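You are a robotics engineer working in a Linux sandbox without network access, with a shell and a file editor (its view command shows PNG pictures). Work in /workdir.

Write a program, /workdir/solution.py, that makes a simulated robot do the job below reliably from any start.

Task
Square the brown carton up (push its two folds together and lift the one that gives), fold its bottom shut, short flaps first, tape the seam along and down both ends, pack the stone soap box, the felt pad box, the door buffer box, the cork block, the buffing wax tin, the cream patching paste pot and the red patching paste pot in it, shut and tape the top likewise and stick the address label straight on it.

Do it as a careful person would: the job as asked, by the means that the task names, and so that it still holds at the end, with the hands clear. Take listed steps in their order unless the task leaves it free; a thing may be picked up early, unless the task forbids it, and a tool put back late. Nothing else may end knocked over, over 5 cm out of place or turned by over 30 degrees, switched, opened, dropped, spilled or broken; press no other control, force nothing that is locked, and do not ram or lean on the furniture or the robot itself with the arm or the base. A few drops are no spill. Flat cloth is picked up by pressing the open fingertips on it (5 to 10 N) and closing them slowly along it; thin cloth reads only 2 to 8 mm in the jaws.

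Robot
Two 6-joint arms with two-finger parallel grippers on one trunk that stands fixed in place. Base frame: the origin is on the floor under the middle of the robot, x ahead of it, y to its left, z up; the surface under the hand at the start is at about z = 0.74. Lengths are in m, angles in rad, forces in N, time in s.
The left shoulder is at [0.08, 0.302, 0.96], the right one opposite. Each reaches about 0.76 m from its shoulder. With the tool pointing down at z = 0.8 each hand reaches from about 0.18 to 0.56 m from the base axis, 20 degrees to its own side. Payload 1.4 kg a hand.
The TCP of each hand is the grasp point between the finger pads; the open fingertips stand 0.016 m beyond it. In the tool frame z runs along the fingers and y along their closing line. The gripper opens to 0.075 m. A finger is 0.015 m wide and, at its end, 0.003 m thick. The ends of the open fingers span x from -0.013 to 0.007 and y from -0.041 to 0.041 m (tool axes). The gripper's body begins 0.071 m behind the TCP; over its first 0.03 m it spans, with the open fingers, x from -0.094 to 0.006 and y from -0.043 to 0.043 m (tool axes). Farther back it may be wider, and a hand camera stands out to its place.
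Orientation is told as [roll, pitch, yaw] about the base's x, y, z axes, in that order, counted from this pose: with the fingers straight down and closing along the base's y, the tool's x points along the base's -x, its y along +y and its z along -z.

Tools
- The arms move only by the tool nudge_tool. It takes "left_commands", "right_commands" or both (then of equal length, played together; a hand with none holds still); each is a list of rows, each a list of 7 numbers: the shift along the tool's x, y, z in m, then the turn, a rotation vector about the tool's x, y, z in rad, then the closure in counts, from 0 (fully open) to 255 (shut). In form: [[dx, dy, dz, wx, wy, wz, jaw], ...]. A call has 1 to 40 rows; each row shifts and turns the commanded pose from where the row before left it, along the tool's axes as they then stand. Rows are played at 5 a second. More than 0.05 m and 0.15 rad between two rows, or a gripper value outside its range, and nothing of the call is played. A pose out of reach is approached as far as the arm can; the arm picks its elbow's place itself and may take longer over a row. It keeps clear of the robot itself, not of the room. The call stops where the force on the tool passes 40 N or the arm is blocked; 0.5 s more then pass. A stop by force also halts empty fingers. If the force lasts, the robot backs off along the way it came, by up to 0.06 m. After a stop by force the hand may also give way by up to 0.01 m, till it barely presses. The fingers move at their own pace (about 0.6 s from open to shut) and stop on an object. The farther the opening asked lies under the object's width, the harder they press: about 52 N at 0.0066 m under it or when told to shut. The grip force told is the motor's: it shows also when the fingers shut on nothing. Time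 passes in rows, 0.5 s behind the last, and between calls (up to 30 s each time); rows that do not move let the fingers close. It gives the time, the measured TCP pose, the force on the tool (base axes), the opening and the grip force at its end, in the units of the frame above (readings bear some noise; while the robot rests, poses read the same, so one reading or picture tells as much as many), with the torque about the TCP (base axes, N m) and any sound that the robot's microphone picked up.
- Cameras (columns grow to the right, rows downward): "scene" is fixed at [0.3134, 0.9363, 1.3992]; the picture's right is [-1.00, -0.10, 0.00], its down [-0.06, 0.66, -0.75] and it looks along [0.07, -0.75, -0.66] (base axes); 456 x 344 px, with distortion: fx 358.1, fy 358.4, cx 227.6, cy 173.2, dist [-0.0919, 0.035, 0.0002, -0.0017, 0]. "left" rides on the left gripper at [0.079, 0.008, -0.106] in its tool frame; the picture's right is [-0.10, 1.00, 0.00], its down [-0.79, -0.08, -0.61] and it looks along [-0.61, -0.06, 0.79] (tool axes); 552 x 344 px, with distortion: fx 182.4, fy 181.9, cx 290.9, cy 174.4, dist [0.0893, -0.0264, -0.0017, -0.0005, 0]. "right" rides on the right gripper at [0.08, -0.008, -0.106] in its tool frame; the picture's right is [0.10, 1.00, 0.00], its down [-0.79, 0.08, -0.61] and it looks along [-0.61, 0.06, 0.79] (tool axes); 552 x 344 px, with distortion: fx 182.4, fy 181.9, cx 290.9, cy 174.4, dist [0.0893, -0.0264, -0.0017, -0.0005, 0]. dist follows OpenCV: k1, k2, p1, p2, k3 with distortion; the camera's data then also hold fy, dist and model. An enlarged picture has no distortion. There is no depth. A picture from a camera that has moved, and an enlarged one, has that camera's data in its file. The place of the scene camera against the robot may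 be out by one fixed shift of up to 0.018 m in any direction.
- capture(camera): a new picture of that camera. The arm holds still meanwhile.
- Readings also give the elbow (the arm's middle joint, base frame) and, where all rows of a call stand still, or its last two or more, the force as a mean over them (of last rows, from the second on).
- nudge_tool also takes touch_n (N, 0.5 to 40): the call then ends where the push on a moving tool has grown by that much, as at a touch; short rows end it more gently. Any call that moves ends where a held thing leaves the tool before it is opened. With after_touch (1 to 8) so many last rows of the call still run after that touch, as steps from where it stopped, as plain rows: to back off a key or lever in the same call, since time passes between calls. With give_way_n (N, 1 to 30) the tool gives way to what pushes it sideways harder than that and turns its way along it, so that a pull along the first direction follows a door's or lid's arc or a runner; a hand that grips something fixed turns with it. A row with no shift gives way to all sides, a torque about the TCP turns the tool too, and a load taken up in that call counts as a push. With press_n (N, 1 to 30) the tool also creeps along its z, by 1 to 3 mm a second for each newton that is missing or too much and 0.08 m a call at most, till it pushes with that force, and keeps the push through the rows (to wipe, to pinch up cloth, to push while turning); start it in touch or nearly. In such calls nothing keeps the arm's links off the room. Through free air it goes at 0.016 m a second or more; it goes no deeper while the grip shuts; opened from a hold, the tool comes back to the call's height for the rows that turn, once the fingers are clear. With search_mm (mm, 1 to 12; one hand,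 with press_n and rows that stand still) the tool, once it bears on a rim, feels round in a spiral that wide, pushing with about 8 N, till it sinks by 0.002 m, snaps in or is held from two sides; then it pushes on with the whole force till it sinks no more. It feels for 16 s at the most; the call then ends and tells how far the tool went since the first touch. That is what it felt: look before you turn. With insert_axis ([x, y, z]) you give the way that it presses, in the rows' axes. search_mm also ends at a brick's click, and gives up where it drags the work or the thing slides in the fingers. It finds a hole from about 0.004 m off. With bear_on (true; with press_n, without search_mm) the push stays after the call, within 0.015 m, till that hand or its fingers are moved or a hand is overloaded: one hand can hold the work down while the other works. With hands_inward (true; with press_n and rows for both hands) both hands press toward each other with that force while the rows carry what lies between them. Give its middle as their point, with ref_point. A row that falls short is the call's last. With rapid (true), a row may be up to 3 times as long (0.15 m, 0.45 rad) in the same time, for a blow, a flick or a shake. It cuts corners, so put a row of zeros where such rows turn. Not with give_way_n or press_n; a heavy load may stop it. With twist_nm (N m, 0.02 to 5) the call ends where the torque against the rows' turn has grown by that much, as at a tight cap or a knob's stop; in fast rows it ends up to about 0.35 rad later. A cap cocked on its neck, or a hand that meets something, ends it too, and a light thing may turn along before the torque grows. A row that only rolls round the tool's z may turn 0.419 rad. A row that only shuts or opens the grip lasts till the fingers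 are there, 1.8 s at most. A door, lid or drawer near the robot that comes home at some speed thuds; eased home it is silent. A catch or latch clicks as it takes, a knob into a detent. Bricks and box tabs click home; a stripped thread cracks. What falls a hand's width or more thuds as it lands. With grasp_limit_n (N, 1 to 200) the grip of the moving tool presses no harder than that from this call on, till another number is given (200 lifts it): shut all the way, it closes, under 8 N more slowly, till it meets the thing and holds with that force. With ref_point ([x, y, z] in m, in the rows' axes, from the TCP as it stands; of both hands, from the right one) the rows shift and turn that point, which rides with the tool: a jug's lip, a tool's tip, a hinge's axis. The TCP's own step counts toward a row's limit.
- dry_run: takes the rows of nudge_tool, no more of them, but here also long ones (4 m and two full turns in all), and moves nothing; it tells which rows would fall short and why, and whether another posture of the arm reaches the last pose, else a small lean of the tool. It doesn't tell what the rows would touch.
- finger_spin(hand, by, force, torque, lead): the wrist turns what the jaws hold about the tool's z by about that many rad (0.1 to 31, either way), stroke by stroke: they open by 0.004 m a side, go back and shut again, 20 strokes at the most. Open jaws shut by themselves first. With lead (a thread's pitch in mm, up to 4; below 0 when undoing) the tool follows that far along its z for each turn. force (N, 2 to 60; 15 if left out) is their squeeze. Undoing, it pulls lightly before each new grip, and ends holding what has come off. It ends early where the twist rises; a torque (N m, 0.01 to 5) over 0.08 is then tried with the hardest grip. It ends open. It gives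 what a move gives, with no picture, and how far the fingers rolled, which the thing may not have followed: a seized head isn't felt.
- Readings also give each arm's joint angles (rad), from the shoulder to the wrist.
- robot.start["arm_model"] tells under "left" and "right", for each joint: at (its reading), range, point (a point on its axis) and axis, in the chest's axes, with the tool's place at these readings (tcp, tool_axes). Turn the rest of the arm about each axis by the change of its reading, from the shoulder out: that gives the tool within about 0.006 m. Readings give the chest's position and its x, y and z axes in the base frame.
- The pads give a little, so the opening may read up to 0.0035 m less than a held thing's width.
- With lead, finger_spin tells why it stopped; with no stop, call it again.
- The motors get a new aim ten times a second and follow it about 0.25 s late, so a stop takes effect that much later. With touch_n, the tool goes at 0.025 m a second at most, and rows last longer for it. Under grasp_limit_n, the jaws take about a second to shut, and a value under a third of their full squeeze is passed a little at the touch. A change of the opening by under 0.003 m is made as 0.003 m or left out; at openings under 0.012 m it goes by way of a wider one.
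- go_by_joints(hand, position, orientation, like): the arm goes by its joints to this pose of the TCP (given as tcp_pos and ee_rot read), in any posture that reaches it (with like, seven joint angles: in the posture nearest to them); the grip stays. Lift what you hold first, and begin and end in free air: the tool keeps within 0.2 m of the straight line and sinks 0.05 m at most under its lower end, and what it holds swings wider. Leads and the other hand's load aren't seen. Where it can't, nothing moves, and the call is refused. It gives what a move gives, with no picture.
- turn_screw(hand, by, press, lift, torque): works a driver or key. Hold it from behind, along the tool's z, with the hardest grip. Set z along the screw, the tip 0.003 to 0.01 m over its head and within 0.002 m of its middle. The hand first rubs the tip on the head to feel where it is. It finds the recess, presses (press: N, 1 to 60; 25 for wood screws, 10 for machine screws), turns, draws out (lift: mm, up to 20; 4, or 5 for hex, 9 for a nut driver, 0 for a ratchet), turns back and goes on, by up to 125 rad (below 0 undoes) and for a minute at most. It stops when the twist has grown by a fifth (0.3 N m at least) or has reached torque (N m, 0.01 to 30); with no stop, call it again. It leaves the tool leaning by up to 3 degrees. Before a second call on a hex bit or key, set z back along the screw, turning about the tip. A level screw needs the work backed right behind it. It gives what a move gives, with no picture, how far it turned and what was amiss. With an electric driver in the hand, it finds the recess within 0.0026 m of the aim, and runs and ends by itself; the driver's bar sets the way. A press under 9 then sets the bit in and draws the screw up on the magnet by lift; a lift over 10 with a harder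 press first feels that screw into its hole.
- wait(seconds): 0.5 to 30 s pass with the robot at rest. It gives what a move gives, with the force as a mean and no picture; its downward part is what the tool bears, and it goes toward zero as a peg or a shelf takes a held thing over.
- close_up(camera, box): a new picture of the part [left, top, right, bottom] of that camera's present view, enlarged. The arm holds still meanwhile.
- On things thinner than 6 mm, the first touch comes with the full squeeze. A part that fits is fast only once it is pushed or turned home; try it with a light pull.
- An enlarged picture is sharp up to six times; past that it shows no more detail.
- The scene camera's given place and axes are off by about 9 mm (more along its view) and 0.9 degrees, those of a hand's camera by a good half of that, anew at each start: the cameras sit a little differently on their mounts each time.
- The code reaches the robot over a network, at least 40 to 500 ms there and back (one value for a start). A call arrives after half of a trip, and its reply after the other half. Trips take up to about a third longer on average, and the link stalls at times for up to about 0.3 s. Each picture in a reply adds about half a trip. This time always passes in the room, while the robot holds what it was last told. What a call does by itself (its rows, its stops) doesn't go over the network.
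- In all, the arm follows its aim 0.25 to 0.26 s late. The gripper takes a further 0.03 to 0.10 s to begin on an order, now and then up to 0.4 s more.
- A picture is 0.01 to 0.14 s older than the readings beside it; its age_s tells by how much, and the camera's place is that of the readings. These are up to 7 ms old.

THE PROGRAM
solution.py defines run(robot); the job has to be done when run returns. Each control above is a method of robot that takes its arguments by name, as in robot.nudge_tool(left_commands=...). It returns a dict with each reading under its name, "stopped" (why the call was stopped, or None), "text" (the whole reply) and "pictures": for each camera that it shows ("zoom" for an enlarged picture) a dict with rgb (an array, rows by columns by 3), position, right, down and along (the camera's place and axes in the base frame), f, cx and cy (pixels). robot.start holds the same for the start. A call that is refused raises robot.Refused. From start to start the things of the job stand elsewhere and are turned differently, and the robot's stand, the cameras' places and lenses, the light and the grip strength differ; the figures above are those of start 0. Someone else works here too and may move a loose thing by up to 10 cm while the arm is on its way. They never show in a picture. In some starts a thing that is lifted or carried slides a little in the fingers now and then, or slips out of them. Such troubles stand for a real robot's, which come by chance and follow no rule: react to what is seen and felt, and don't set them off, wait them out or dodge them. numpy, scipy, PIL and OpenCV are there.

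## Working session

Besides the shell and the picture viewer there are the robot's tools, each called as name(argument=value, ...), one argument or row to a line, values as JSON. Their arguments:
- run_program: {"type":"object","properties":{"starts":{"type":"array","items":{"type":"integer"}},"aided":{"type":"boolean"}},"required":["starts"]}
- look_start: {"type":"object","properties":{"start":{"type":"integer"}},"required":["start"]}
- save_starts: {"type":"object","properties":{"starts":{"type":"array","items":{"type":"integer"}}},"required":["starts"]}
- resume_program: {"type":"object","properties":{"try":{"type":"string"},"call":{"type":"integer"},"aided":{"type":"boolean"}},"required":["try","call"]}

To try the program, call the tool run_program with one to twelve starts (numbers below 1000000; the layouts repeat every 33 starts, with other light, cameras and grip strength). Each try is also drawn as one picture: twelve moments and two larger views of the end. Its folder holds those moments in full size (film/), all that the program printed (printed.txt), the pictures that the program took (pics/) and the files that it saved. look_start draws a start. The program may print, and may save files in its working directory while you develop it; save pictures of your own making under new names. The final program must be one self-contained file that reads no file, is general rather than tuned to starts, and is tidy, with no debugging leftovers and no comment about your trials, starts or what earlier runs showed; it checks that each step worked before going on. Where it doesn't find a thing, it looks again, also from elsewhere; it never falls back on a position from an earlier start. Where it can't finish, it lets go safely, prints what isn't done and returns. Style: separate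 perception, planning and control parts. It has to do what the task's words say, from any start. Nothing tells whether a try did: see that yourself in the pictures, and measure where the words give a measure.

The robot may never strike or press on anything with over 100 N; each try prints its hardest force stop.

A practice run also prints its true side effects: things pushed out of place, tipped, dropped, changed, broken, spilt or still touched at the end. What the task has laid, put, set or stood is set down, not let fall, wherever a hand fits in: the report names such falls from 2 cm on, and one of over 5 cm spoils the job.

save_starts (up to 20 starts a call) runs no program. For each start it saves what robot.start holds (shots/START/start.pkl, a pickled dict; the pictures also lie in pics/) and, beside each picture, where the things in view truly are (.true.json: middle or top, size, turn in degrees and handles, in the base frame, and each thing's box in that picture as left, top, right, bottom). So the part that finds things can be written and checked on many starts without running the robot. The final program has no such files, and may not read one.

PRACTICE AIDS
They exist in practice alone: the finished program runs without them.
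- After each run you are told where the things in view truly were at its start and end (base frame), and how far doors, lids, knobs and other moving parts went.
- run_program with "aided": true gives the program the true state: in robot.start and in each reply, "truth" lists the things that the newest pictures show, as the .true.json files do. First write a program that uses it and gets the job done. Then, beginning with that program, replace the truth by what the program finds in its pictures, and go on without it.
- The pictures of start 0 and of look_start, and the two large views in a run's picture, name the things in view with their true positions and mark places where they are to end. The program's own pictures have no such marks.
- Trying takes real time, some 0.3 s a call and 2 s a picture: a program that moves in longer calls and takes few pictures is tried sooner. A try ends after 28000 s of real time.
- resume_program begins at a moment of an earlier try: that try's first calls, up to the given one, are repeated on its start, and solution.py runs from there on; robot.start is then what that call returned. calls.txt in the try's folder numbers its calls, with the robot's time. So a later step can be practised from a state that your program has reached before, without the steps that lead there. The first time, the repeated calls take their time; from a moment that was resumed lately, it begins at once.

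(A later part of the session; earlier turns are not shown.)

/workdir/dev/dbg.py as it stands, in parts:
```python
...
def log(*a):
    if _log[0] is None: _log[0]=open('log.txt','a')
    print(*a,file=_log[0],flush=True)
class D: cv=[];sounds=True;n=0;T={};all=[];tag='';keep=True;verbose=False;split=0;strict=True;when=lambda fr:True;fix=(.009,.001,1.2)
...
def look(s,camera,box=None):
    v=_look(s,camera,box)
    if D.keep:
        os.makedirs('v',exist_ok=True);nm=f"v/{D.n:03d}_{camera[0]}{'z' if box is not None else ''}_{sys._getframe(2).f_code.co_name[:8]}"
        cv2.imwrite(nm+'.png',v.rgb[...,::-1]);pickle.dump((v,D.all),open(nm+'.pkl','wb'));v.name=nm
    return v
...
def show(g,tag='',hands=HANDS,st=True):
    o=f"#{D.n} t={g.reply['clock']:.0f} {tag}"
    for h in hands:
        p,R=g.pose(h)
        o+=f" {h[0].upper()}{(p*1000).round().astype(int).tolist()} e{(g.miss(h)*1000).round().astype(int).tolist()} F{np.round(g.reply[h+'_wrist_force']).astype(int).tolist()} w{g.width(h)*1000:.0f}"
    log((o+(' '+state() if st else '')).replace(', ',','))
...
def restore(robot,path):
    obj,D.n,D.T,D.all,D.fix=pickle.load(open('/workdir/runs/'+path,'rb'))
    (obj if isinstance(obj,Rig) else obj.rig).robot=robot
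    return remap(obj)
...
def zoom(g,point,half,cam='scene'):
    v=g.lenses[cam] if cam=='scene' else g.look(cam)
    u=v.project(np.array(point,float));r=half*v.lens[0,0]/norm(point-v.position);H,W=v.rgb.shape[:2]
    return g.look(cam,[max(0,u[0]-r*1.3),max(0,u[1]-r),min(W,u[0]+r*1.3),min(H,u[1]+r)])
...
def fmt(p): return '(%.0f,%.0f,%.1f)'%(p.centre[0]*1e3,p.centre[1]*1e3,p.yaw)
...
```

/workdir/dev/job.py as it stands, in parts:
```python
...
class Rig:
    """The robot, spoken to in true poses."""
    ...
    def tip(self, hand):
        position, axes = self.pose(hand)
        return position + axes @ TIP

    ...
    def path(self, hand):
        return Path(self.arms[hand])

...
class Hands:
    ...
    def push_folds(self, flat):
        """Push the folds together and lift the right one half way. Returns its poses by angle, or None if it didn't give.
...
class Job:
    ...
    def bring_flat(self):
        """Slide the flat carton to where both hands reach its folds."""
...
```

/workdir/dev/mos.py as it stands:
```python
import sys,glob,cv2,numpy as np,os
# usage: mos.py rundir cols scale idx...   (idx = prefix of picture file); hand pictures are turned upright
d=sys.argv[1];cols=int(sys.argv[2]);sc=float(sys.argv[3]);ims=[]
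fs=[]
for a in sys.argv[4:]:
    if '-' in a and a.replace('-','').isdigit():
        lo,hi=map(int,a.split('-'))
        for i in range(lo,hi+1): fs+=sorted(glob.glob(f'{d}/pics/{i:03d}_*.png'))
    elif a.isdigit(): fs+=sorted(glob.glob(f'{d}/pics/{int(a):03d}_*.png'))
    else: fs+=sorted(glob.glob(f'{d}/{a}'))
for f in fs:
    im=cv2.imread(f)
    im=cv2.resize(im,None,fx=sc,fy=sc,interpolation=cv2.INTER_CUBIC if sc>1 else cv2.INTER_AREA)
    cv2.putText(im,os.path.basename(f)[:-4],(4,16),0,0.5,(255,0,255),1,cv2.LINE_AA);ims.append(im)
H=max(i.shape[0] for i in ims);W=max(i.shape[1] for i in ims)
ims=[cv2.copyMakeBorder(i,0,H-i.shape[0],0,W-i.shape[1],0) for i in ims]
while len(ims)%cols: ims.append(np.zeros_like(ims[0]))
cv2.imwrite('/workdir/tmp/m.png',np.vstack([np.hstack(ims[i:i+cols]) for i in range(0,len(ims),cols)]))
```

```bash
cd /workdir; cat runs/119_start90/log.txt | cut -c1-220; echo; sed -n '/CKPT 06/,$p' runs/119_start94/log.txt | cut -c1-220
```

```text
fix [-0.0101 -0.0029  0.1045] res [0. 2. 1. 0. 2. 2.]
label(503,-443,18.1) gun(478,-260,6.5) stone(495,379,41.3) door (408,337,-70.3) cream(579,487,0.0) red p(597,-22,0.0) buffi(297,337,0.0) felt (676,234,-82.5) cork (606,376,70.8) flat(419,16,15.6) bench (233,-2,0.0)
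CKPT 00 call 52 t 57.0
#54 still gun 1.12/v0.83 (477,-261,6.5) d1,-0 z0
#58 lift gun True w22
#66 still gun 1.16/v0.84 (353,-375,60.7) d3,1 z0
#70 still felt pad  0.97/v1.00 (683,238,-83.3) d8,-1 z0
#74 still felt pad  0.95/v1.00 (682,239,-81.7) d1,2 z0
#78 lift felt pad  True w60 turn90 p36 r0 a0 s0
#84 still red patch 1.03/v1.00 (596,-20,0.0) d2,0 z0
#88 lift red patch True w45 turn-30 p36 r0 a0 s0
CKPT 01 call 93 t 157.8
#96 still flat 1.10/v0.73 (417,14,16.9) d3,1 z0
#101 still flat 1.10/v0.81 (448,-10,-2.1) d13,-2 z0
#108 push_folds -0.0013 False z0.9 [ 1 28 14] s306 W=2.0 |[452, 55, 742] y-93 t0
#111 still flat 1.15/v0.79 (446,-24,-1.3) d14,1 z0
#118 push_folds -0.0026 False z0.9 [-2 -3 -1] s353 [-3 33  8] s266 W=2.0 |[451, 107, 742] y-93 t0
#121 still flat 1.17/v0.78 (444,26,-2.2) d50,-1 z0
#126 still flat 1.12/v0.82 (456,1,-1.5) d17,-2 z0
#133 push_folds -0.0039 False z1.2 [-5 14  7] s322 W=2.0 |[459, 105, 742] y-93 t0
#136 still flat 1.15/v0.80 (454,24,-1.8) d23,-0 z0
#141 still flat 1.12/v0.84 (458,6,-2.4) d21,-2 z0
#149 push_folds -0.0052 False z0.9 [ 1 -4  0] s354 [-3 34 10] s263 W=2.0 |[469, 178, 742] y-95 t0
#152 still flat 0.85/v0.80 (458,74,-5.0) d69,-3 z0
#157 still flat 1.14/v0.82 (461,21,0.9) d36,1 z0
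#162 still flat 1.13/v0.82 (459,0,-0.7) d15,-1 z0
#170 push_folds -0.0043 False z0.6 [ 1 -4 -1] s355 [  8 -26  -2] s353 W=2.0 |[467, 85, 742] y-91 t0
#173 still flat 1.12/v0.81 (463,4,0.4) d6,1 z0
#181 push_folds -0.0056 False z0.9 [ 3 -1  0] s353 [-5 37  7] s264 W=2.0 |[468, 128, 742] y-91 t0
#184 still flat 1.11/v0.81 (464,48,0.2) d44,-0 z0
#189 still flat 1.12/v0.83 (463,1,-0.9) d16,-1 z0
#197 push_folds -0.0047 False z-0.0 [ 4 -5 -1] s355 [ 11 -29   2] s352 W=2.0 |[463, 79, 742] y-91 t0
#200 still flat 1.14/v0.80 (458,-1,0.2) d5,1 z0
#207 push_folds -0.006 False z0.5 [-3 13  7] s326 W=2.0 |[463, 103, 742] y-90 t0
#210 still flat 1.17/v0.81 (459,21,1.1) d22,1 z0
#215 still flat 1.12/v0.83 (463,3,-1.3) d18,-1 z0
#223 push_folds -0.0051 False z1.2 [ 2 -4  0] s355 [ 10 -26  -3] s352 W=2.0 |[468, 87, 742] y-91 t0
FAILED 2 square_up Trouble('neither fold gives') 
#224 back_off

CKPT 06 call 316 t 740.8
#331 t=772 see<bend top  (424,30,26.5) l-51 r-51 0.74/e0.60/v0.98 err(0,1,-0.1) ltf=-51 rtf=-50 |[493, 64, 792] y-64 t90
#335 still stone soa 1.06/v1.00 (470,428,-6.1) d3,-1 z0
#340 lift stone soa True w48 turn0 p27 r0 a0 s-9
#345 put [-5  0 -2]
#347 in_slot 0.68/v1.00 d4,-6
#350 t=810 see<move_good top  (423,29,26.3) l-51 r-51 0.71/e0.59/v0.97 err(1,-0,0.1) ltf=-50 rtf=-50 |[491, 64, 792] y-64 t90
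#354 still felt pad  1.04/v1.00 (436,340,-333.6) d4,0 z0
#359 lift felt pad  True w44 turn0 p6 r0 a0 s9
#364 put [-7  3  2]
#366 in_slot 0.73/v1.00 d4,-1
#369 t=845 see<move_good top  (419,27,26.3) l-51 r-51 0.74/e0.62/v0.96 err(1,-0,0.1) ltf=-50 rtf=-50 |[487, 62, 792] y-64 t90
#373 still door buff 1.05/v0.89 (582,351,79.5) d3,-1 z0
  STOP #374 lift_good:2084 stopped in row 5 (left hand): the force on the tool passed its limit at 40 N (the readings are from after the stop); the commanded pose is now the mea
#374 t=855     L[575,342,757] e[0,0,0] F[-1,-1,2] w60 ltf=-50 rtf=-50 |[487,62,792] y-64 t90
#374 back_off
#379 t=862 see<move_good top  (417,26,25.9) l-51 r-51 0.73/e0.61/v0.97 err(0,2,0.5) ltf=-50 rtf=-50 |[487, 62, 792] y-64 t90
#382 still door buff 0.73/v1.00 (585,353,69.0) d4,-10 z0
#385 t=872 see<move_good top  (417,25,25.6) l-51 r-51 0.72/e0.59/v0.95 err(1,3,0.8) ltf=-50 rtf=-50 |[487, 62, 792] y-64 t90
    #386 heard thud, thud
#388 still door buff 0.27/v0.91 (593,345,93.0) d11,24 z0
#388 SEARCH door buffer box
#395  found True (447,602,29.5)
#398 t=898 see<move_good top  (416,26,26.2) l-51 r-51 0.71/e0.57/v0.98 err(0,3,0.1) ltf=-50 rtf=-50 |[487, 62, 792] y-64 t90
#402 still door buff 0.58/v0.84 (437,656,-10.8) d55,-40 z4
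#402 SEARCH door buffer box
#421  found False (447,602,29.5)
FAILED 7 pack Trouble("the door buffer box can't be found") 
#422 back_off
```

```bash
cd /workdir; cat dev/q.sh; dev/q.sh 119 '|snap|seat' | grep -v '^$' | cut -c1-190 | head -120
```

```text
#!/bin/bash
for d in /workdir/runs/${1}_*; do echo "== ${d##*/}"
grep -E -A0 "FAILED|STOP|margin|ston\(|SEARCH|found|SPOIL|push_folds|raise_walls|see<bend bottom lying|tug|thud|lift.*False|cover|label_lies|NOTE$2" $d/log.txt | cut -c1-200; cat $d/printed.txt; done
== 119_start107
#100 push_folds 0.0 True z-1.5 [ 1 -1  0] s353 [ 7 12 13] s321 W=52.2 |[471, 80, 742] y-88 t0
#108 t=208 see<raise_walls bottom lying (469,70,2.5) s4 0.81/e0.65/v0.89 err(-3,1,0.6) |[470, 66, 742] y-87 t0
--
#173 seat 0.6 0
    #186 heard snap
--
#198 cover [0.0, 1.0, 1.0, 1.0]
--
#343 lift red patch False w75 turn1 p40 r0 a0 s0
#343 SEARCH red patching paste pot
#346  found True (609,295,0.0)
--
ston(-59,-32,7 y-3 t0) felt(12,-40,6 y-2 t4) door(68,32,8 y-4 t0) cork(-64,41,7 y9 t0) buff(8,36,4 y-49 t0) patc(6,-40,37 y64 t4) patc(1,37,34 y-74 t0)
--
#418 seat 0.0 1
    #429 heard rip, snap, rip
    #431 heard snap
--
#442 cover [1.0, 1.0, 1.0, 1.0]
--
#466 label_lies 0.32/v1.00 d53,-0
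--
#489 label_lies 1.17/v1.00 d4,-1
== 119_start109
#98 push_folds 0.0 True z-1.1 [ 4 -2  0] s352 [ 9 12 15] s321 W=52.5 |[461, 85, 742] y-89 t0
#106 t=212 see<raise_walls bottom lying (458,82,0.6) s2 0.73/e0.62/v0.93 err(-2,3,-0.0) |[461, 80, 742] y-89 t0
--
#173 seat 0.5 0
    #186 heard snap
--
#196 cover [0.0, 1.0, 1.0, 1.0]
--
ston(-61,-33,7 y-3 t0) felt(19,-39,6 y-3 t5) door(80,33,8 y-5 t0) cork(-69,40,7 y13 t0) buff(-1,39,4 y87 t0) patc(4,-41,37 y89 t5) patc(3,37,34 y-33 t0)
--
#410 seat -0.5 1
    #421 heard rip, snap, rip
    #423 heard snap
--
#433 cover [1.0, 1.0, 1.0, 1.0]
--
  STOP #451 set_down:1893 what the right hand held has left it
--
#453 SEARCH gun
#456  found True (564,-196,16.9)
--
#473 label_lies 0.36/v1.00 d47,0
--
#497 label_lies 1.28/v1.00 d8,-2
== 119_start111
#67 SEARCH cream patching paste pot
#70  found True (737,298,0.0)
--
#85 push_folds 0.0 True z-0.3 [ 1  0 -1] s350 [ 9 11 11] s319 W=51.3 |[472, 81, 743] y-91 t1
#93 t=206 see<raise_walls bottom lying (468,73,-1.8) s4 0.73/e0.59/v0.91 err(-3,3,0.7) |[471, 70, 742] y-91 t0
--
#162 seat 0.2 0
    #175 heard snap
--
#186 cover [0.0, 1.0, 1.0, 1.0]
--
#317 SEARCH cream patching paste pot
#320  found True (730,298,0.0)
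--
ston(-65,-38,7 y-4 t0) felt(11,-40,6 y-2 t4) door(68,32,8 y-2 t0) cork(-69,36,7 y9 t0) buff(-2,33,4 y-18 t0) patc(5,-42,37 y88 t4) patc(-1,35,34 y-18 t0)
--
  STOP #421 ready_gun:2133 stopped in row 2 (right hand): the arm was blocked; the commanded pose is now the measured one
--
#422 seat 0.6 0
    #425 heard snap, rip
    #435 heard snap
--
#447 cover [1.0, 1.0, 1.0, 1.0]
--
#473 label_lies 0.32/v1.00 d58,-0
--
#497 label_lies 1.17/v1.00 d7,2
== 119_start90
#108 push_folds -0.0013 False z0.9 [ 1 28 14] s306 W=2.0 |[452, 55, 742] y-93 t0
--
#118 push_folds -0.0026 False z0.9 [-2 -3 -1] s353 [-3 33  8] s266 W=2.0 |[451, 107, 742] y-93 t0
--
#133 push_folds -0.0039 False z1.2 [-5 14  7] s322 W=2.0 |[459, 105, 742] y-93 t0
--
#149 push_folds -0.0052 False z0.9 [ 1 -4  0] s354 [-3 34 10] s263 W=2.0 |[469, 178, 742] y-95 t0
--
#170 push_folds -0.0043 False z0.6 [ 1 -4 -1] s355 [  8 -26  -2] s353 W=2.0 |[467, 85, 742] y-91 t0
--
#181 push_folds -0.0056 False z0.9 [ 3 -1  0] s353 [-5 37  7] s264 W=2.0 |[468, 128, 742] y-91 t0
--
#197 push_folds -0.0047 False z-0.0 [ 4 -5 -1] s355 [ 11 -29   2] s352 W=2.0 |[463, 79, 742] y-91 t0
--
#207 push_folds -0.006 False z0.5 [-3 13  7] s326 W=2.0 |[463, 103, 742] y-90 t0
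--
#223 push_folds -0.0051 False z1.2 [ 2 -4  0] s355 [ 10 -26  -3] s352 W=2.0 |[468, 87, 742] y-91 t0
FAILED 2 square_up Trouble('neither fold gives') 
== 119_start91
#129 push_folds 0.0009 False z-1.3 [ 0 -2  1] s351 [  8 -24  -2] s348 W=2.0 |[454, 46, 742] y-87 t0
--
#139 push_folds 0.0009 True z-1.1 [ 3 -1  4] s352 [ 4 12 12] s319 W=51.9 |[454, 46, 742] y-86 t0
#147 t=286 see<raise_walls bottom lying (450,45,3.0) s2 0.79/e0.61/v0.96 err(-4,3,0.9) |[453, 42, 742] y-86 t0
--
#213 seat -0.6 1
    #226 heard snap
--
#237 cover [0.0, 1.0, 1.0, 1.0]
--
ston(-65,-34,7 y-2 t0) felt(15,-40,6 y-2 t4) door(69,33,8 y-3 t0) cork(-64,38,7 y10 t0) buff(3,36,4 y18 t0) patc(9,-40,38 y-28 t4) patc(-0,37,34 y16 t0)
--
#438 seat -0.4 1
    #441 heard snap, rip
    #449 heard rip, snap, rip
    #451 heard snap
--
#462 cover [1.0, 1.0, 1.0, 1.0]
--
#486 label_lies 0.30/v1.00 d59,-1
--
#508 label_lies 1.15/v1.00 d7,-1
== 119_start94
```

```bash
cd /workdir; sed -n '100,120p' runs/119_start90/calls.txt | cut -c1-260; ls runs/119_start90 runs/119_start90/v | head -70; cat src/20_control.py
```

```text
100 171.3 s capture
101 171.5 s capture
102 175.8 s nudge_tool
103 177.6 s nudge_tool
104 178.7 s nudge_tool
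105 179.7 s nudge_tool
106 182.2 s nudge_tool
107 183.6 s nudge_tool
108 186.7 s nudge_tool
109 189.3 s nudge_tool
110 189.4 s capture
111 189.7 s capture
112 193.8 s nudge_tool
113 195.6 s nudge_tool
114 196.7 s nudge_tool
115 199.1 s nudge_tool
116 200.7 s nudge_tool
117 204.7 s nudge_tool
118 207.8 s nudge_tool
119 210.4 s nudge_tool
120 210.6 s capture
runs/119_start90:
calls.txt
ck_00.pkl
ck_01.pkl
film
film.png
log.txt
pics
printed.txt
solution.py
v

runs/119_start90/v:
054_r_still_th.pkl
054_r_still_th.png
059_r_take_gun.pkl
059_r_take_gun.png
066_r_still_th.pkl
066_r_still_th.png
070_l_still_th.pkl
070_l_still_th.png
074_l_still_th.pkl
074_l_still_th.png
084_l_still_th.pkl
084_l_still_th.png
095_l_still_th.pkl
095_l_still_th.png
096_r_still_th.pkl
096_r_still_th.png
100_l_still_th.pkl
100_l_still_th.png
101_r_still_th.pkl
101_r_still_th.png
110_l_still_th.pkl
110_l_still_th.png
111_r_still_th.pkl
111_r_still_th.png
120_l_still_th.pkl
120_l_still_th.png
121_r_still_th.pkl
121_r_still_th.png
125_l_still_th.pkl
125_l_still_th.png
126_r_still_th.pkl
126_r_still_th.png
135_l_still_th.pkl
135_l_still_th.png
136_r_still_th.pkl
136_r_still_th.png
140_l_still_th.pkl
140_l_still_th.png
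141_r_still_th.pkl
141_r_still_th.png
151_l_still_th.pkl
151_l_still_th.png
152_r_still_th.pkl
152_r_still_th.png
156_l_still_th.pkl
156_l_still_th.png
157_r_still_th.pkl
157_r_still_th.png
161_l_still_th.pkl
161_l_still_th.png
162_r_still_th.pkl
162_r_still_th.png
172_l_still_th.pkl
172_l_still_th.png
173_r_still_th.pkl
173_r_still_th.png
183_l_still_th.pkl
# ======================================================================================================================
# Control
# ======================================================================================================================

FRICTION_LAG = rad([0.25, 0.15, 0.3, 0.7, 0.55, 0.55])      # how far each motor trails its aim,
LOAD_LAG = rad([0.05, 0.08, 0.1, 0.1, 0.1, 0.1])            # and how much more for each N m that it bears
MOTOR_STIFFNESS = np.array([80, 80, 80, 10, 10, 10.0])      # N m / rad
LEAST_BEND = rad(33)                                        # aimed straighter at the elbow, the arm strains and misreads
FULL_GRIP = 200


class Trouble(Exception):
    """A step that didn't work and couldn't be put right."""


class Stopped(Trouble):
    """A move that was cut short."""


class Dropped(Stopped):
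    """The held thing has left the hand."""

    def __init__(self, hand):
        super().__init__(f'what the {hand} hand held has left it')
        self.hand = hand


class View:
    """One picture with its camera's lens and place."""

    def __init__(self, picture, camera):
        self.camera = camera
        self.rgb = np.ascontiguousarray(picture['rgb'])
        self.position = np.array(picture['position'], float)
        u, _, v = np.linalg.svd(np.array([picture['right'], picture['down'], picture['along']], float).T)
        self.axes = u @ v
        self.lens = np.array([[picture['f'], 0, picture['cx']], [0, picture.get('fy', picture['f']), picture['cy']],
                              [0, 0, 1.0]])
        self.distortion = np.array(picture.get('dist', np.zeros(5)), float)
        self.joints = self.loads = self.opening = self.tool = self.other_arm = None

    def pixels(self, local):
        depth = np.maximum(local[..., 2], 1e-4)
        x, y = local[..., 0] / depth, local[..., 1] / depth
        r2 = np.minimum(x * x + y * y, 3.6)
        k1, k2, p1, p2, k3 = self.distortion
        gain = 1 + r2 * (k1 + r2 * (k2 + r2 * k3))
        u = x * gain + 2 * p1 * x * y + p2 * (r2 + 2 * x * x)
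        v = y * gain + p1 * (r2 + 2 * y * y) + 2 * p2 * x * y
        return np.stack([self.lens[0, 0] * u + self.lens[0, 2], self.lens[1, 1] * v + self.lens[1, 2]], -1)

    def project(self, points):
        return self.pixels((np.asarray(points, float) - self.position) @ self.axes)

    def local_rays(self, pixels):
        pixels = np.asarray(pixels, float).reshape(-1, 1, 2)
        flat = cv2.undistortPointsIter(pixels, self.lens, self.distortion, None, None, (3, 30, 1e-8)).reshape(-1, 2)
        return np.column_stack([flat, np.ones(len(flat))])

    def on_level(self, pixels, z):
        rays = self.local_rays(pixels) @ self.axes.T
        return self.position + rays * ((z - self.position[2]) / rays[:, 2])[:, None]

    def sample(self, points, image=None, smooth=cv2.INTER_LINEAR):
        """The picture (or an image of its size) at a 2-D array of points of the room; zero outside the view."""
        pixels = self.project(points).astype(np.float32)
        pixels[(points - self.position) @ self.axes[:, 2] < 0.01] = -10
        return cv2.remap(self.rgb if image is None else image, pixels[..., 0], pixels[..., 1], smooth)


class Arm:
    """One arm: how its readings differ from the truth, and what it was last told."""

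    def __init__(self, hand, start):
        self.hand = hand
        self.offset = np.zeros(6)
        self.give = rad([0.0, 0.02, 0.17, 0.08, 0.0, 0.12])
        self.play = np.zeros(6)
        self.aim = self.read_pose(start)
        camera = View(start['pictures'][hand], hand)
        self.mount = self.aim[1].T @ (camera.position - self.aim[0]), self.aim[1].T @ camera.axes
        self.goal = self.aim
        self.lag, self.trim = np.zeros(6), np.zeros(6)
        self.opening = OPEN
        self.push, self.push_point = ZERO, TIP
        self.carried = []

    def read_pose(self, reply):
        axes = Rotation.from_euler('xyz', reply[self.hand + '_ee_rot']).as_matrix() @ DOWN
        return np.array(reply[self.hand + '_tcp_pos'], float), axes

    def read_joints(self, reply):
        return (solve_arm(self.hand, self.read_pose(reply))[0] + np.delete(reply[self.hand + '_joint angles'], 2)) / 2

    def loads(self):
        return [(self.push, self.push_point)] + self.carried

    def bending(self, q, loads):
        """True joint angles less the read ones, the moment on each joint, and the loads' share of the motors' torque."""
        weight, exerted = joint_torques(self.hand, q, loads)
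        moment = weight - exerted
        return self.offset + self.give * moment + self.play * np.tanh(moment / 0.05), moment, exerted

    def true_pose(self, q, loads):
        return chain(self.hand, q + self.bending(q, loads)[0])[2]

    def place_camera(self, view):
        view.tool = position, axes = self.true_pose(view.joints, view.loads)
        view.position, view.axes = position + axes @ self.mount[0], axes @ self.mount[1]

    def row_to(self, pose, opening, push):
        """The nudge_tool row that brings the tool to a true pose, allowing for sag, friction and the loads."""
        self.opening, self.push = opening, push
        q = solve_arm(self.hand, pose)[0]
        self.lag = np.clip(self.lag + (q - solve_arm(self.hand, self.goal)[0]) / 0.003, -1, 1)
        bending, moment, exerted = self.bending(q, self.loads())
        aim = q - bending + self.lag * (FRICTION_LAG + LOAD_LAG * np.abs(moment)) + self.trim + exerted / MOTOR_STIFFNESS
        aim += max(0, LEAST_BEND - aim[2]) * np.array([0, -0.5, 1, -0.5, 0, 0])
        position, axes = chain(self.hand, np.clip(aim, LIMITS[:, 0] + 0.015, LIMITS[:, 1] - 0.015))[2]
        shift, turn = self.aim[1].T @ (position - self.aim[0]), rotvec(self.aim[1].T @ axes)
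        part = min(1.0, 0.0495 / (norm(shift) + 1e-9), 0.149 / (norm(turn) + 1e-9))
        shift, turn = shift * part, turn * part
        self.aim = self.aim[0] + self.aim[1] @ shift, self.aim[1] @ turned(turn)
        self.goal = pose
        return [*map(float, shift), *map(float, turn), int(np.clip(round(255 * (1 - opening / OPEN)), 0, 255))]


def swing_poses(hand, start, goal, step, turn):
    """Through free air: the TCP goes straight while the wrist turns the way that its joints allow."""
    first, last = solve_arm(hand, start)[0], solve_arm(hand, goal)[0]

    def at(part):
        by_joints = chain(hand, first + (last - first) * part)[2]
        straight = start[0] + (goal[0] - start[0]) * part
        for blend in (1.0, 0.66, 0.33):
            found = by_joints[0] + (straight - by_joints[0]) * blend, by_joints[1]
            if reach_margin(hand, found) > 0.04:
                return found
        return by_joints

    marks = [start] + [at(part) for part in np.linspace(0, 1, 13)[1:-1]] + [goal]
    cost = np.cumsum([0] + [max(norm(b[0] - a[0]) / step, angle_between(a[1], b[1]) / turn, 1e-6)
                            for a, b in zip(marks, marks[1:])])
    rows = int(np.ceil(cost[-1]))
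    places = np.interp(np.arange(1, rows + 1) / rows * cost[-1], cost, np.arange(len(marks)))
    lower = np.minimum(places.astype(int), len(marks) - 2)
    return [between(marks[i], marks[i + 1], place - i) for i, place in zip(lower, places)]


class Path:
    """A way for one hand, row by row; each row is (pose, opening, push)."""

    def __init__(self, arm):
        self.hand = arm.hand
        self.pose, self.opening, self.push = arm.goal, arm.opening, arm.push
        self.rows = []

    def row(self, i):
        return self.rows[min(i, len(self.rows) - 1)]

    def through(self, poses, opening=None, push=None):
        """Rows at these poses, over which the push changes evenly; a new opening is asked for at once."""
        first = self.push
        self.opening = self.opening if opening is None else opening
        self.push = first if push is None else np.asarray(push, float)
        for i, pose in enumerate(poses):
            self.rows.append((pose, self.opening, first + (self.push - first) * (i + 1) / len(poses)))
        self.pose = poses[-1]
        return self

    def line(self, pose, step=0.03, turn=0.11, rows=1, **changes):
        pose = np.asarray(pose[0], float), pose[1]
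        rows = max(rows, int(np.ceil(norm(pose[0] - self.pose[0]) / step)),
                   int(np.ceil(angle_between(pose[1], self.pose[1]) / turn)))
        return self.through([between(self.pose, pose, (i + 1) / rows) for i in range(rows)], **changes)

    def by(self, shift, **options):
        return self.line(shifted(self.pose, shift), **options)

    def hold(self, rows=1, **changes):
        return self.through([self.pose] * rows, **changes)

    def swing(self, pose, step=0.04, **changes):
        return self.through(swing_poses(self.hand, self.pose, (np.asarray(pose[0], float), pose[1]), step, 0.135), **changes)


class Rig:
    """The robot, spoken to in true poses."""

    def __init__(self, robot):
        self.robot = robot
        self.reply = robot.start
        self.arms = {hand: Arm(hand, robot.start) for hand in HANDS}
        self.lenses = {camera: View(picture, camera) for camera, picture in robot.start['pictures'].items()}

    def call(self, tool, **arguments):
        reply = getattr(self.robot, tool)(**arguments)
        if 'left_tcp_pos' in reply:
            self.reply = reply
        return reply

    def pose(self, hand):
        arm = self.arms[hand]
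        return arm.true_pose(arm.read_joints(self.reply), arm.loads())

    def tip(self, hand):
        position, axes = self.pose(hand)
        return position + axes @ TIP

    def miss(self, hand):
        """Where the fingertips are, less where they are meant to be."""
        goal = self.arms[hand].goal
        return self.tip(hand) - goal[0] - goal[1] @ TIP

    def width(self, hand):
        return self.reply[hand + '_gripper_width']

    def path(self, hand):
        return Path(self.arms[hand])

    def play(self, *paths, **options):
        """Play the paths together. Raises Stopped where they are cut short."""
        rows = np.arange(max(len(path.rows) for path in paths) + 1)
        while len(rows):
            batch = np.array_split(rows, np.ceil(len(rows) / 40))[0]
            commands = {path.hand + '_commands': [self.arms[path.hand].row_to(*path.row(i)) for i in batch] for path in paths}
            reply = self.call('nudge_tool', **commands, **options)
            reason = reply['stopped'] or next((f'out of reach: {text}' for key, text in reply.items() if 'out of reach' in key), '')
            halt = re.search(r'row (\d+)', reply['stopped'] or '')
            batch = batch[:max(1, int(halt[1]))] if halt else batch
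            for path in paths if reason else ():
                self.start_afresh(path.hand, path.row(batch[-1])[1])
            for hand, arm in self.arms.items():
                if self.width(hand) < 0.012 and (arm.carried or f'({hand} hand): the held thing left' in reason):
                    raise Dropped(hand)
            if reason and 'the held thing left' not in reason:       # that alarm also comes when a thing shifts in the jaws
                raise Stopped(reason)
            rows = rows[len(batch):]

    def start_afresh(self, hand, opening):
        """After a call that was cut short, the robot's aim is where the hand stands."""
        arm = self.arms[hand]
        arm.aim, arm.opening, arm.push = arm.read_pose(self.reply), opening, ZERO
        arm.lag, arm.trim = np.zeros(6), np.zeros(6)
        arm.goal = self.pose(hand)

    def settle(self, *hands, tolerance=0.002, tries=2):
        """In free air: correct what is left between the pose asked for and the pose read."""
        for _ in range(tries):
            off = [hand for hand in hands if norm(self.miss(hand)) > tolerance]
            if not off:
                return
            for hand in off:
                arm = self.arms[hand]
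                error = solve_arm(hand, arm.goal)[0] - solve_arm(hand, self.pose(hand))[0]
                large = np.abs(error) > 0.002
                arm.trim = np.clip(arm.trim + 0.8 * error * (large & (np.sign(error) * arm.lag > 0.9)), -0.02, 0.02)
                arm.lag = np.where(large, np.sign(error), arm.lag)
            try:
                self.play(*[self.path(hand).hold() for hand in off])
            except Stopped as stop:
                if 'blocked' not in str(stop):          # a correction that the arm can't make is left out
                    raise

    def wait(self, seconds):
        self.call('wait', seconds=seconds)

    def look(self, camera, box=None):
        """A new picture, or an enlarged part [left, top, right, bottom] of the camera's view."""
        if box is None:
            view = View(self.call('capture', camera=camera)['pictures'][camera], camera)
        else:
            view = View(self.call('close_up', camera=camera, box=[int(v) for v in box])['pictures']['zoom'], camera)
        return self.placed(view) if camera in HANDS else view

    def placed(self, view):
        """A hand camera's view, given the place that this camera truly has now."""
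        hand, other = view.camera, HANDS[view.camera == 'left']
        arm = self.arms[hand]
        view.joints, view.loads, view.opening = arm.read_joints(self.reply), arm.loads(), self.width(hand)
        view.other_arm = arm_balls(other, self.pose(other), hand_hull(self.width(other)))
        arm.place_camera(view)
        return view
```

```bash
cat > /workdir/solution.py <<'E'
import sys; sys.path.insert(0,'/workdir/dev')
from dbg import *
def run(robot):
    j=restore(robot,'119_start90/ck_01.pkl');h=j.hands;g=j.rig
    p=Rig.play
    def each(s,*paths,**k):
        fr=sys._getframe(1);r=p(s,*paths,**k)
        if fr.f_code.co_name=='push_folds':
            kp=D.keep;D.keep=False;s.look('scene');D.keep=kp
            show(s,str(fr.f_lineno))
            if s.arms['left'].push.any() and abs(s.arms['left'].push[1])<1 and s.arms['right'].push[2]<-4: zoom(s,s.tip('left'),.04);s.look('left')
        return r
    Rig.play=each
    log({k:(np.degrees(a.offset).round(2),np.degrees(a.give).round(3),np.degrees(a.play).round(2)) for k,a in g.arms.items()})
    for k in range(3):
        flat=j.bring_flat();log(fmt(flat))
        if h.push_folds(flat): break
E
```

```text
(no output)
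```

resume_program(
  try="119_start90",
  call=93,
  aided=true,
)

```text
start 90: the program ran to its end; ended at 188 s after 21 calls; force stops 0; side effects: carton right is still touched; carton back is still touched; carton left is still touched; picture: runs/120_start90/film.png
truly, at the start (base frame, m): brown carton middle [0.408, 0.092, 0.742], turned -75.0 degrees; stone soap box middle [0.506, 0.381, 0.754], turned -137.0 degrees; brown carton inside top [0.365, 0.081, 0.818], turned -75.0 degrees; felt pad box middle [0.687, 0.237, 0.756], turned -82.0 degrees; door buffer box middle [0.419, 0.338, 0.752], turned 110.0 degrees; cork block middle [0.616, 0.378, 0.753], turned -20.0 degrees; buffing wax tin middle [0.309, 0.337, 0.755], turned 35.0 degrees; patching paste pot middle [0.59, 0.488, 0.76], turned -72.0 degrees; patching paste pot middle [0.609, -0.019, 0.76], turned -178.0 degrees; address label middle [0.514, -0.439, 0.815], turned -72.0 degrees; brown carton back bottom flap middle [0.361, -0.075, 0.751], turned to 0.0 degrees (shut 90.0, open 0.0); brown carton front bottom flap middle [0.322, 0.07, 0.742], turned to 0.0 degrees (shut 90.0, open 0.0); brown carton left bottom flap middle [0.317, 0.104, 0.748], turned to 0.0 degrees (shut 90.0, open 0.0); brown carton back wall middle [0.447, -0.052, 0.751], turned to 178.0 degrees (shut 90.0, open 0.0); brown carton left wall middle [0.399, 0.126, 0.748], turned to 2.0 degrees (shut 90.0, open 0.0); brown carton back top flap middle [0.533, -0.03, 0.751], turned to 0.0 degrees (shut 90.0, open 0.0)
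truly, at the end (base frame, m): brown carton middle [0.459, 0.077, 0.742], turned -89.0 degrees; stone soap box middle [0.506, 0.381, 0.754], turned -137.0 degrees; brown carton inside top [0.414, 0.076, 0.818], turned -89.0 degrees; felt pad box middle [0.402, 0.417, 0.756], turned -71.0 degrees; door buffer box middle [0.419, 0.338, 0.752], turned 110.0 degrees; cork block middle [0.616, 0.378, 0.753], turned -20.0 degrees; buffing wax tin middle [0.309, 0.337, 0.755], turned 35.0 degrees; patching paste pot middle [0.59, 0.488, 0.76], turned -72.0 degrees; patching paste pot middle [0.47, 0.46, 0.76], turned -125.0 degrees; address label middle [0.514, -0.439, 0.815], turned -72.0 degrees; brown carton left wall middle [0.458, 0.141, 0.803], turned to 51.3 degrees (shut 90.0, open 0.0); brown carton right wall middle [0.461, -0.082, 0.801], turned to 51.3 degrees (shut 90.0, open 0.0); brown carton back wall middle [0.46, -0.017, 0.863], turned to 128.7 degrees (shut 90.0, open 0.0); brown carton left bottom flap middle [0.373, 0.14, 0.803], turned to 0.0 degrees (shut 90.0, open 0.0); brown carton left top flap middle [0.543, 0.143, 0.803], turned to 0.0 degrees (shut 90.0, open 0.0); brown carton right bottom flap middle [0.376, -0.083, 0.801], turned to -0.0 degrees (shut 90.0, open 0.0)
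truly, parts that move: brown carton back bottom flap turns from 90 (shut) to 0 (open) degrees: 0 at the start, 0 to 0 on the way, 0 at the end; brown carton front bottom flap turns from 90 (shut) to 0 (open) degrees: 0 at the start, 0 to 0.1 on the way, 0.1 at the end; brown carton left bottom flap turns from 90 (shut) to 0 (open) degrees: 0 at the start, 0 to 0 on the way, 0 at the end; brown carton back wall turns from 90 (shut) to 0 (open) degrees: 178 at the start, 128.7 to 178 on the way, 128.7 at the end; brown carton left wall turns from 90 (shut) to 0 (open) degrees: 2 at the start, 2 to 51.3 on the way, 51.3 at the end; brown carton back top flap turns from 90 (shut) to 0 (open) degrees: 0 at the start, 0 to 0 on the way, 0 at the end; brown carton left top flap turns from 90 (shut) to 0 (open) degrees: 0 at the start, 0 to 0 on the way, 0 at the end; brown carton front top flap turns from 90 (shut) to 0 (open) degrees: 0 at the start, 0 to 0.1 on the way, 0.1 at the end
```

```bash
cd /workdir; cat runs/120*/log.txt | cut -c1-400; ls runs/120*/v/*.png
```

```text
{'left': (array([ 0.45,  0.04, -0.61,  2.49,  0.9 , -0.32]), array([ 0.   ,  0.013,  0.102,  0.038, -0.289,  0.119]), array([ 0.  ,  0.  , -0.  ,  0.07, -0.01, -0.04])), 'right': (array([-0.21,  0.17, -0.42,  2.23,  0.47, -1.53]), array([0.   , 0.004, 0.157, 0.063, 0.171, 0.12 ]), array([ 0.  ,  0.  , -0.  ,  0.01,  0.03, -0.01]))}
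#96 still flat 1.13/v0.74 (419,14,14.3) d2,-1 z0
#101 still flat 1.09/v0.81 (447,-5,1.2) d17,1 z0
(447,-5,1.2)
#103 t=176 1939 L[442,195,759] e[-1,1,4] F[-1,0,6] w0 R[451,-202,760] e[0,-1,1] F[2,1,7] w22 W=2.0 |[446,72,742] y-90 t0
#107 t=178 1942 L[442,195,759] e[-1,1,4] F[-1,1,6] w0 R[446,-194,769] e[-5,1,-1] F[0,-1,-3] w22 W=2.0 |[446,72,742] y-90 t0
#110 t=182 1945 L[442,196,759] e[0,1,4] F[-2,2,6] w0 R[453,-179,766] e[3,-18,-5] F[1,-4,1] w22 W=2.0 |[448,75,742] y-90 t0
#112 t=184 1946 L[441,193,760] e[-1,-2,5] F[-2,6,5] w0 R[450,-179,768] e[0,-4,-3] F[5,-5,0] w22 W=2.0 |[448,75,742] y-90 t0
#114 t=188 1955 L[443,195,759] e[1,0,5] F[-2,6,4] w0 R[450,-123,880] e[3,8,11] F[8,-5,6] w22 W=51.3 |[449,75,742] y-89 t0
#114 push_folds 0.0 True z0.7 [ 0 -4 -3] s356 [ 3  8 11] s324 W=51.3 |[449, 75, 742] y-89 t0
runs/120_start90/v/095_l_still_th.png
runs/120_start90/v/096_r_still_th.png
runs/120_start90/v/100_l_still_th.png
runs/120_start90/v/101_r_still_th.png
runs/120_start90/v/104_sz_each.png
runs/120_start90/v/105_l_push_fol.png
```

```bash
cd /workdir; python3 dev/mos.py runs/120_start90 2 1.3 'v/104*.png' 'v/105*.png'; sed -n 1,60p src/15_things.py
```

```text
# The carton: half the distances between its walls' middles, and its other sizes.
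HALF_LENGTH, HALF_WIDTH, WALL, FLAP, CARD = 0.112, 0.0765, 0.101, 0.0755, 0.0035
END_WALL = 0.15
SHORT_FLAPS, LONG_FLAPS = ('left', 'right'), ('far', 'near')
RIM = {'bottom': BENCH + 0.1765, 'top': BENCH + 0.1045}           # the long flaps' hinges while that end is up
SHORT_DROP = 0.004                                                # the short flaps' hinges lie that much lower
FLAT_HALF, FLAT_TOP = 0.185, BENCH + 0.011                        # the flat carton
FLAT_WALL = 0.075                                                 # how far left of its middle is that of its lower long wall

# The tape gun lying on its side, as (left, far) from its roll's middle; far is from the handle to the roll.
HANDLE_LEFT, HANDLE_HEIGHT, GUN_HEIGHT = -0.027, BENCH + 0.025, BENCH + 0.029
CARRY_GRIP, WORK_GRIP = -0.10, -0.085
ROLLER_AT, ROLLER = (-0.060, 0.107), 0.0115
ROLL, HUB, ROLL_TOP = 0.054, 0.036, BENCH + 0.053
GUN_WEIGHT, GOOD_WEIGHT = 4.0, 0.8
TAIL = 0.055                                                      # how far the tape runs down each end

# The label on its feeder, whose middle lies beyond the label's.
LABEL_LENGTH, LABEL_WIDTH, FEEDER_TOP, FEEDER_BEYOND = 0.114, 0.076, BENCH + 0.075, 0.0265

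# The bench, and the leaflet that leans back on it.
BENCH_HALF, BOARD_LENGTH, BOARD_LEAN, BOARD_TOP = 0.654, 0.42, 0.135, BENCH + 0.265


class Place:
    """A place on the bench with a heading: far is along it, left is across it."""

    def __init__(self, centre, yaw):
        self.centre, self.yaw = at_height(centre, BENCH), float(yaw)
        self.far, self.left = heading(yaw), heading(yaw + 90)

    def at(self, left=0.0, far=0.0, z=BENCH):
        return at_height(self.centre + self.left * left + self.far * far, z)

    def moved(self, left=0.0, far=0.0):
        return Place(self.at(left, far), self.yaw)

    def near(self, other, distance, degrees, period=360):
        return norm(other.centre - self.centre) < distance and abs(wrap(other.yaw - self.yaw, period)) < degrees

    def toward(self, other, part):
        return Place(self.centre + (other.centre - self.centre) * part, self.yaw + wrap(other.yaw - self.yaw) * part)


class Bench(Place):
    """The bench, from the middle of its near edge."""

    def inside(self, points):
        """How far points lie inside its near edge and its ends."""
        return np.minimum((points - self.centre) @ self.far, BENCH_HALF - np.abs((points - self.centre) @ self.left))


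class Block:
    """An upright box on the bench that the arms keep clear of; its upright edges may be rounded."""

    def __init__(self, place, half_left, half_far, top, rounding=0.0):
        self.place, self.half, self.top, self.rounding = place, np.array([half_left, half_far]), top, rounding

    def level_distances(self, points):
        offsets = points - self.place.centre
```

View /workdir/tmp/m.png

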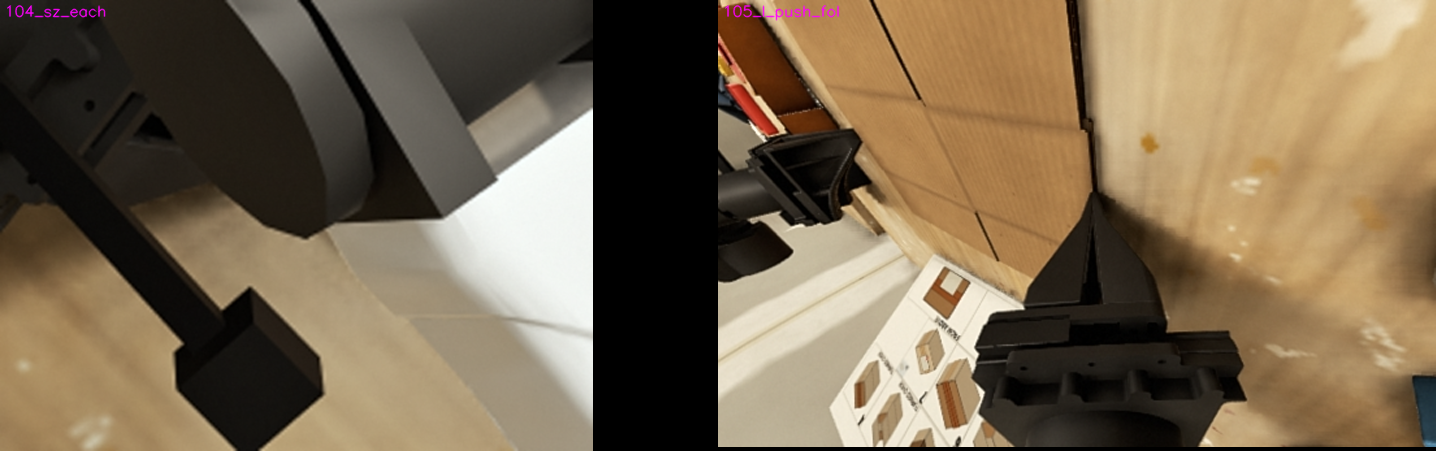

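```bash
cd /workdir; ls runs/119_start94/v/*.png | awk -F/ '{print $NF}' | sed -n '/^37[0-9]/,/^40/p' | tr '\n' ' '; sed -n '372,390p' runs/119_start94/calls.txt | tr '\n' ';'; python3 dev/mos.py runs/119_start94 2 1.2 'v/373*.png' 'v/378*.png' 'v/382*.png' 'v/384*.png' 'v/385*.png' 'v/388*.png'
```

```text
373_l_still_th.png 378_lz_see_cart.png 379_rz_see_cart.png 382_l_still_th.png 384_lz_see_cart.png 385_rz_see_cart.png 388_l_still_th.png 391_l_search.png 393_l_search.png 395_l_search.png 397_lz_see_cart.png 398_rz_see_cart.png 402_l_still_th.png 372 852.3 s nudge_tool;373 852.5 s capture;374 854.8 s nudge_tool;375 857.4 s nudge_tool;376 858.9 s nudge_tool;377 862.1 s nudge_tool;378 862.4 s close_up;379 862.8 s close_up;380 866.9 s nudge_tool;381 868.1 s nudge_tool;382 868.4 s capture;383 872.2 s nudge_tool;384 872.4 s close_up;385 872.8 s close_up;386 876.9 s nudge_tool;387 878.1 s nudge_tool;388 878.4 s capture;389 881.1 s nudge_tool;390 884.9 s nudge_tool;
```

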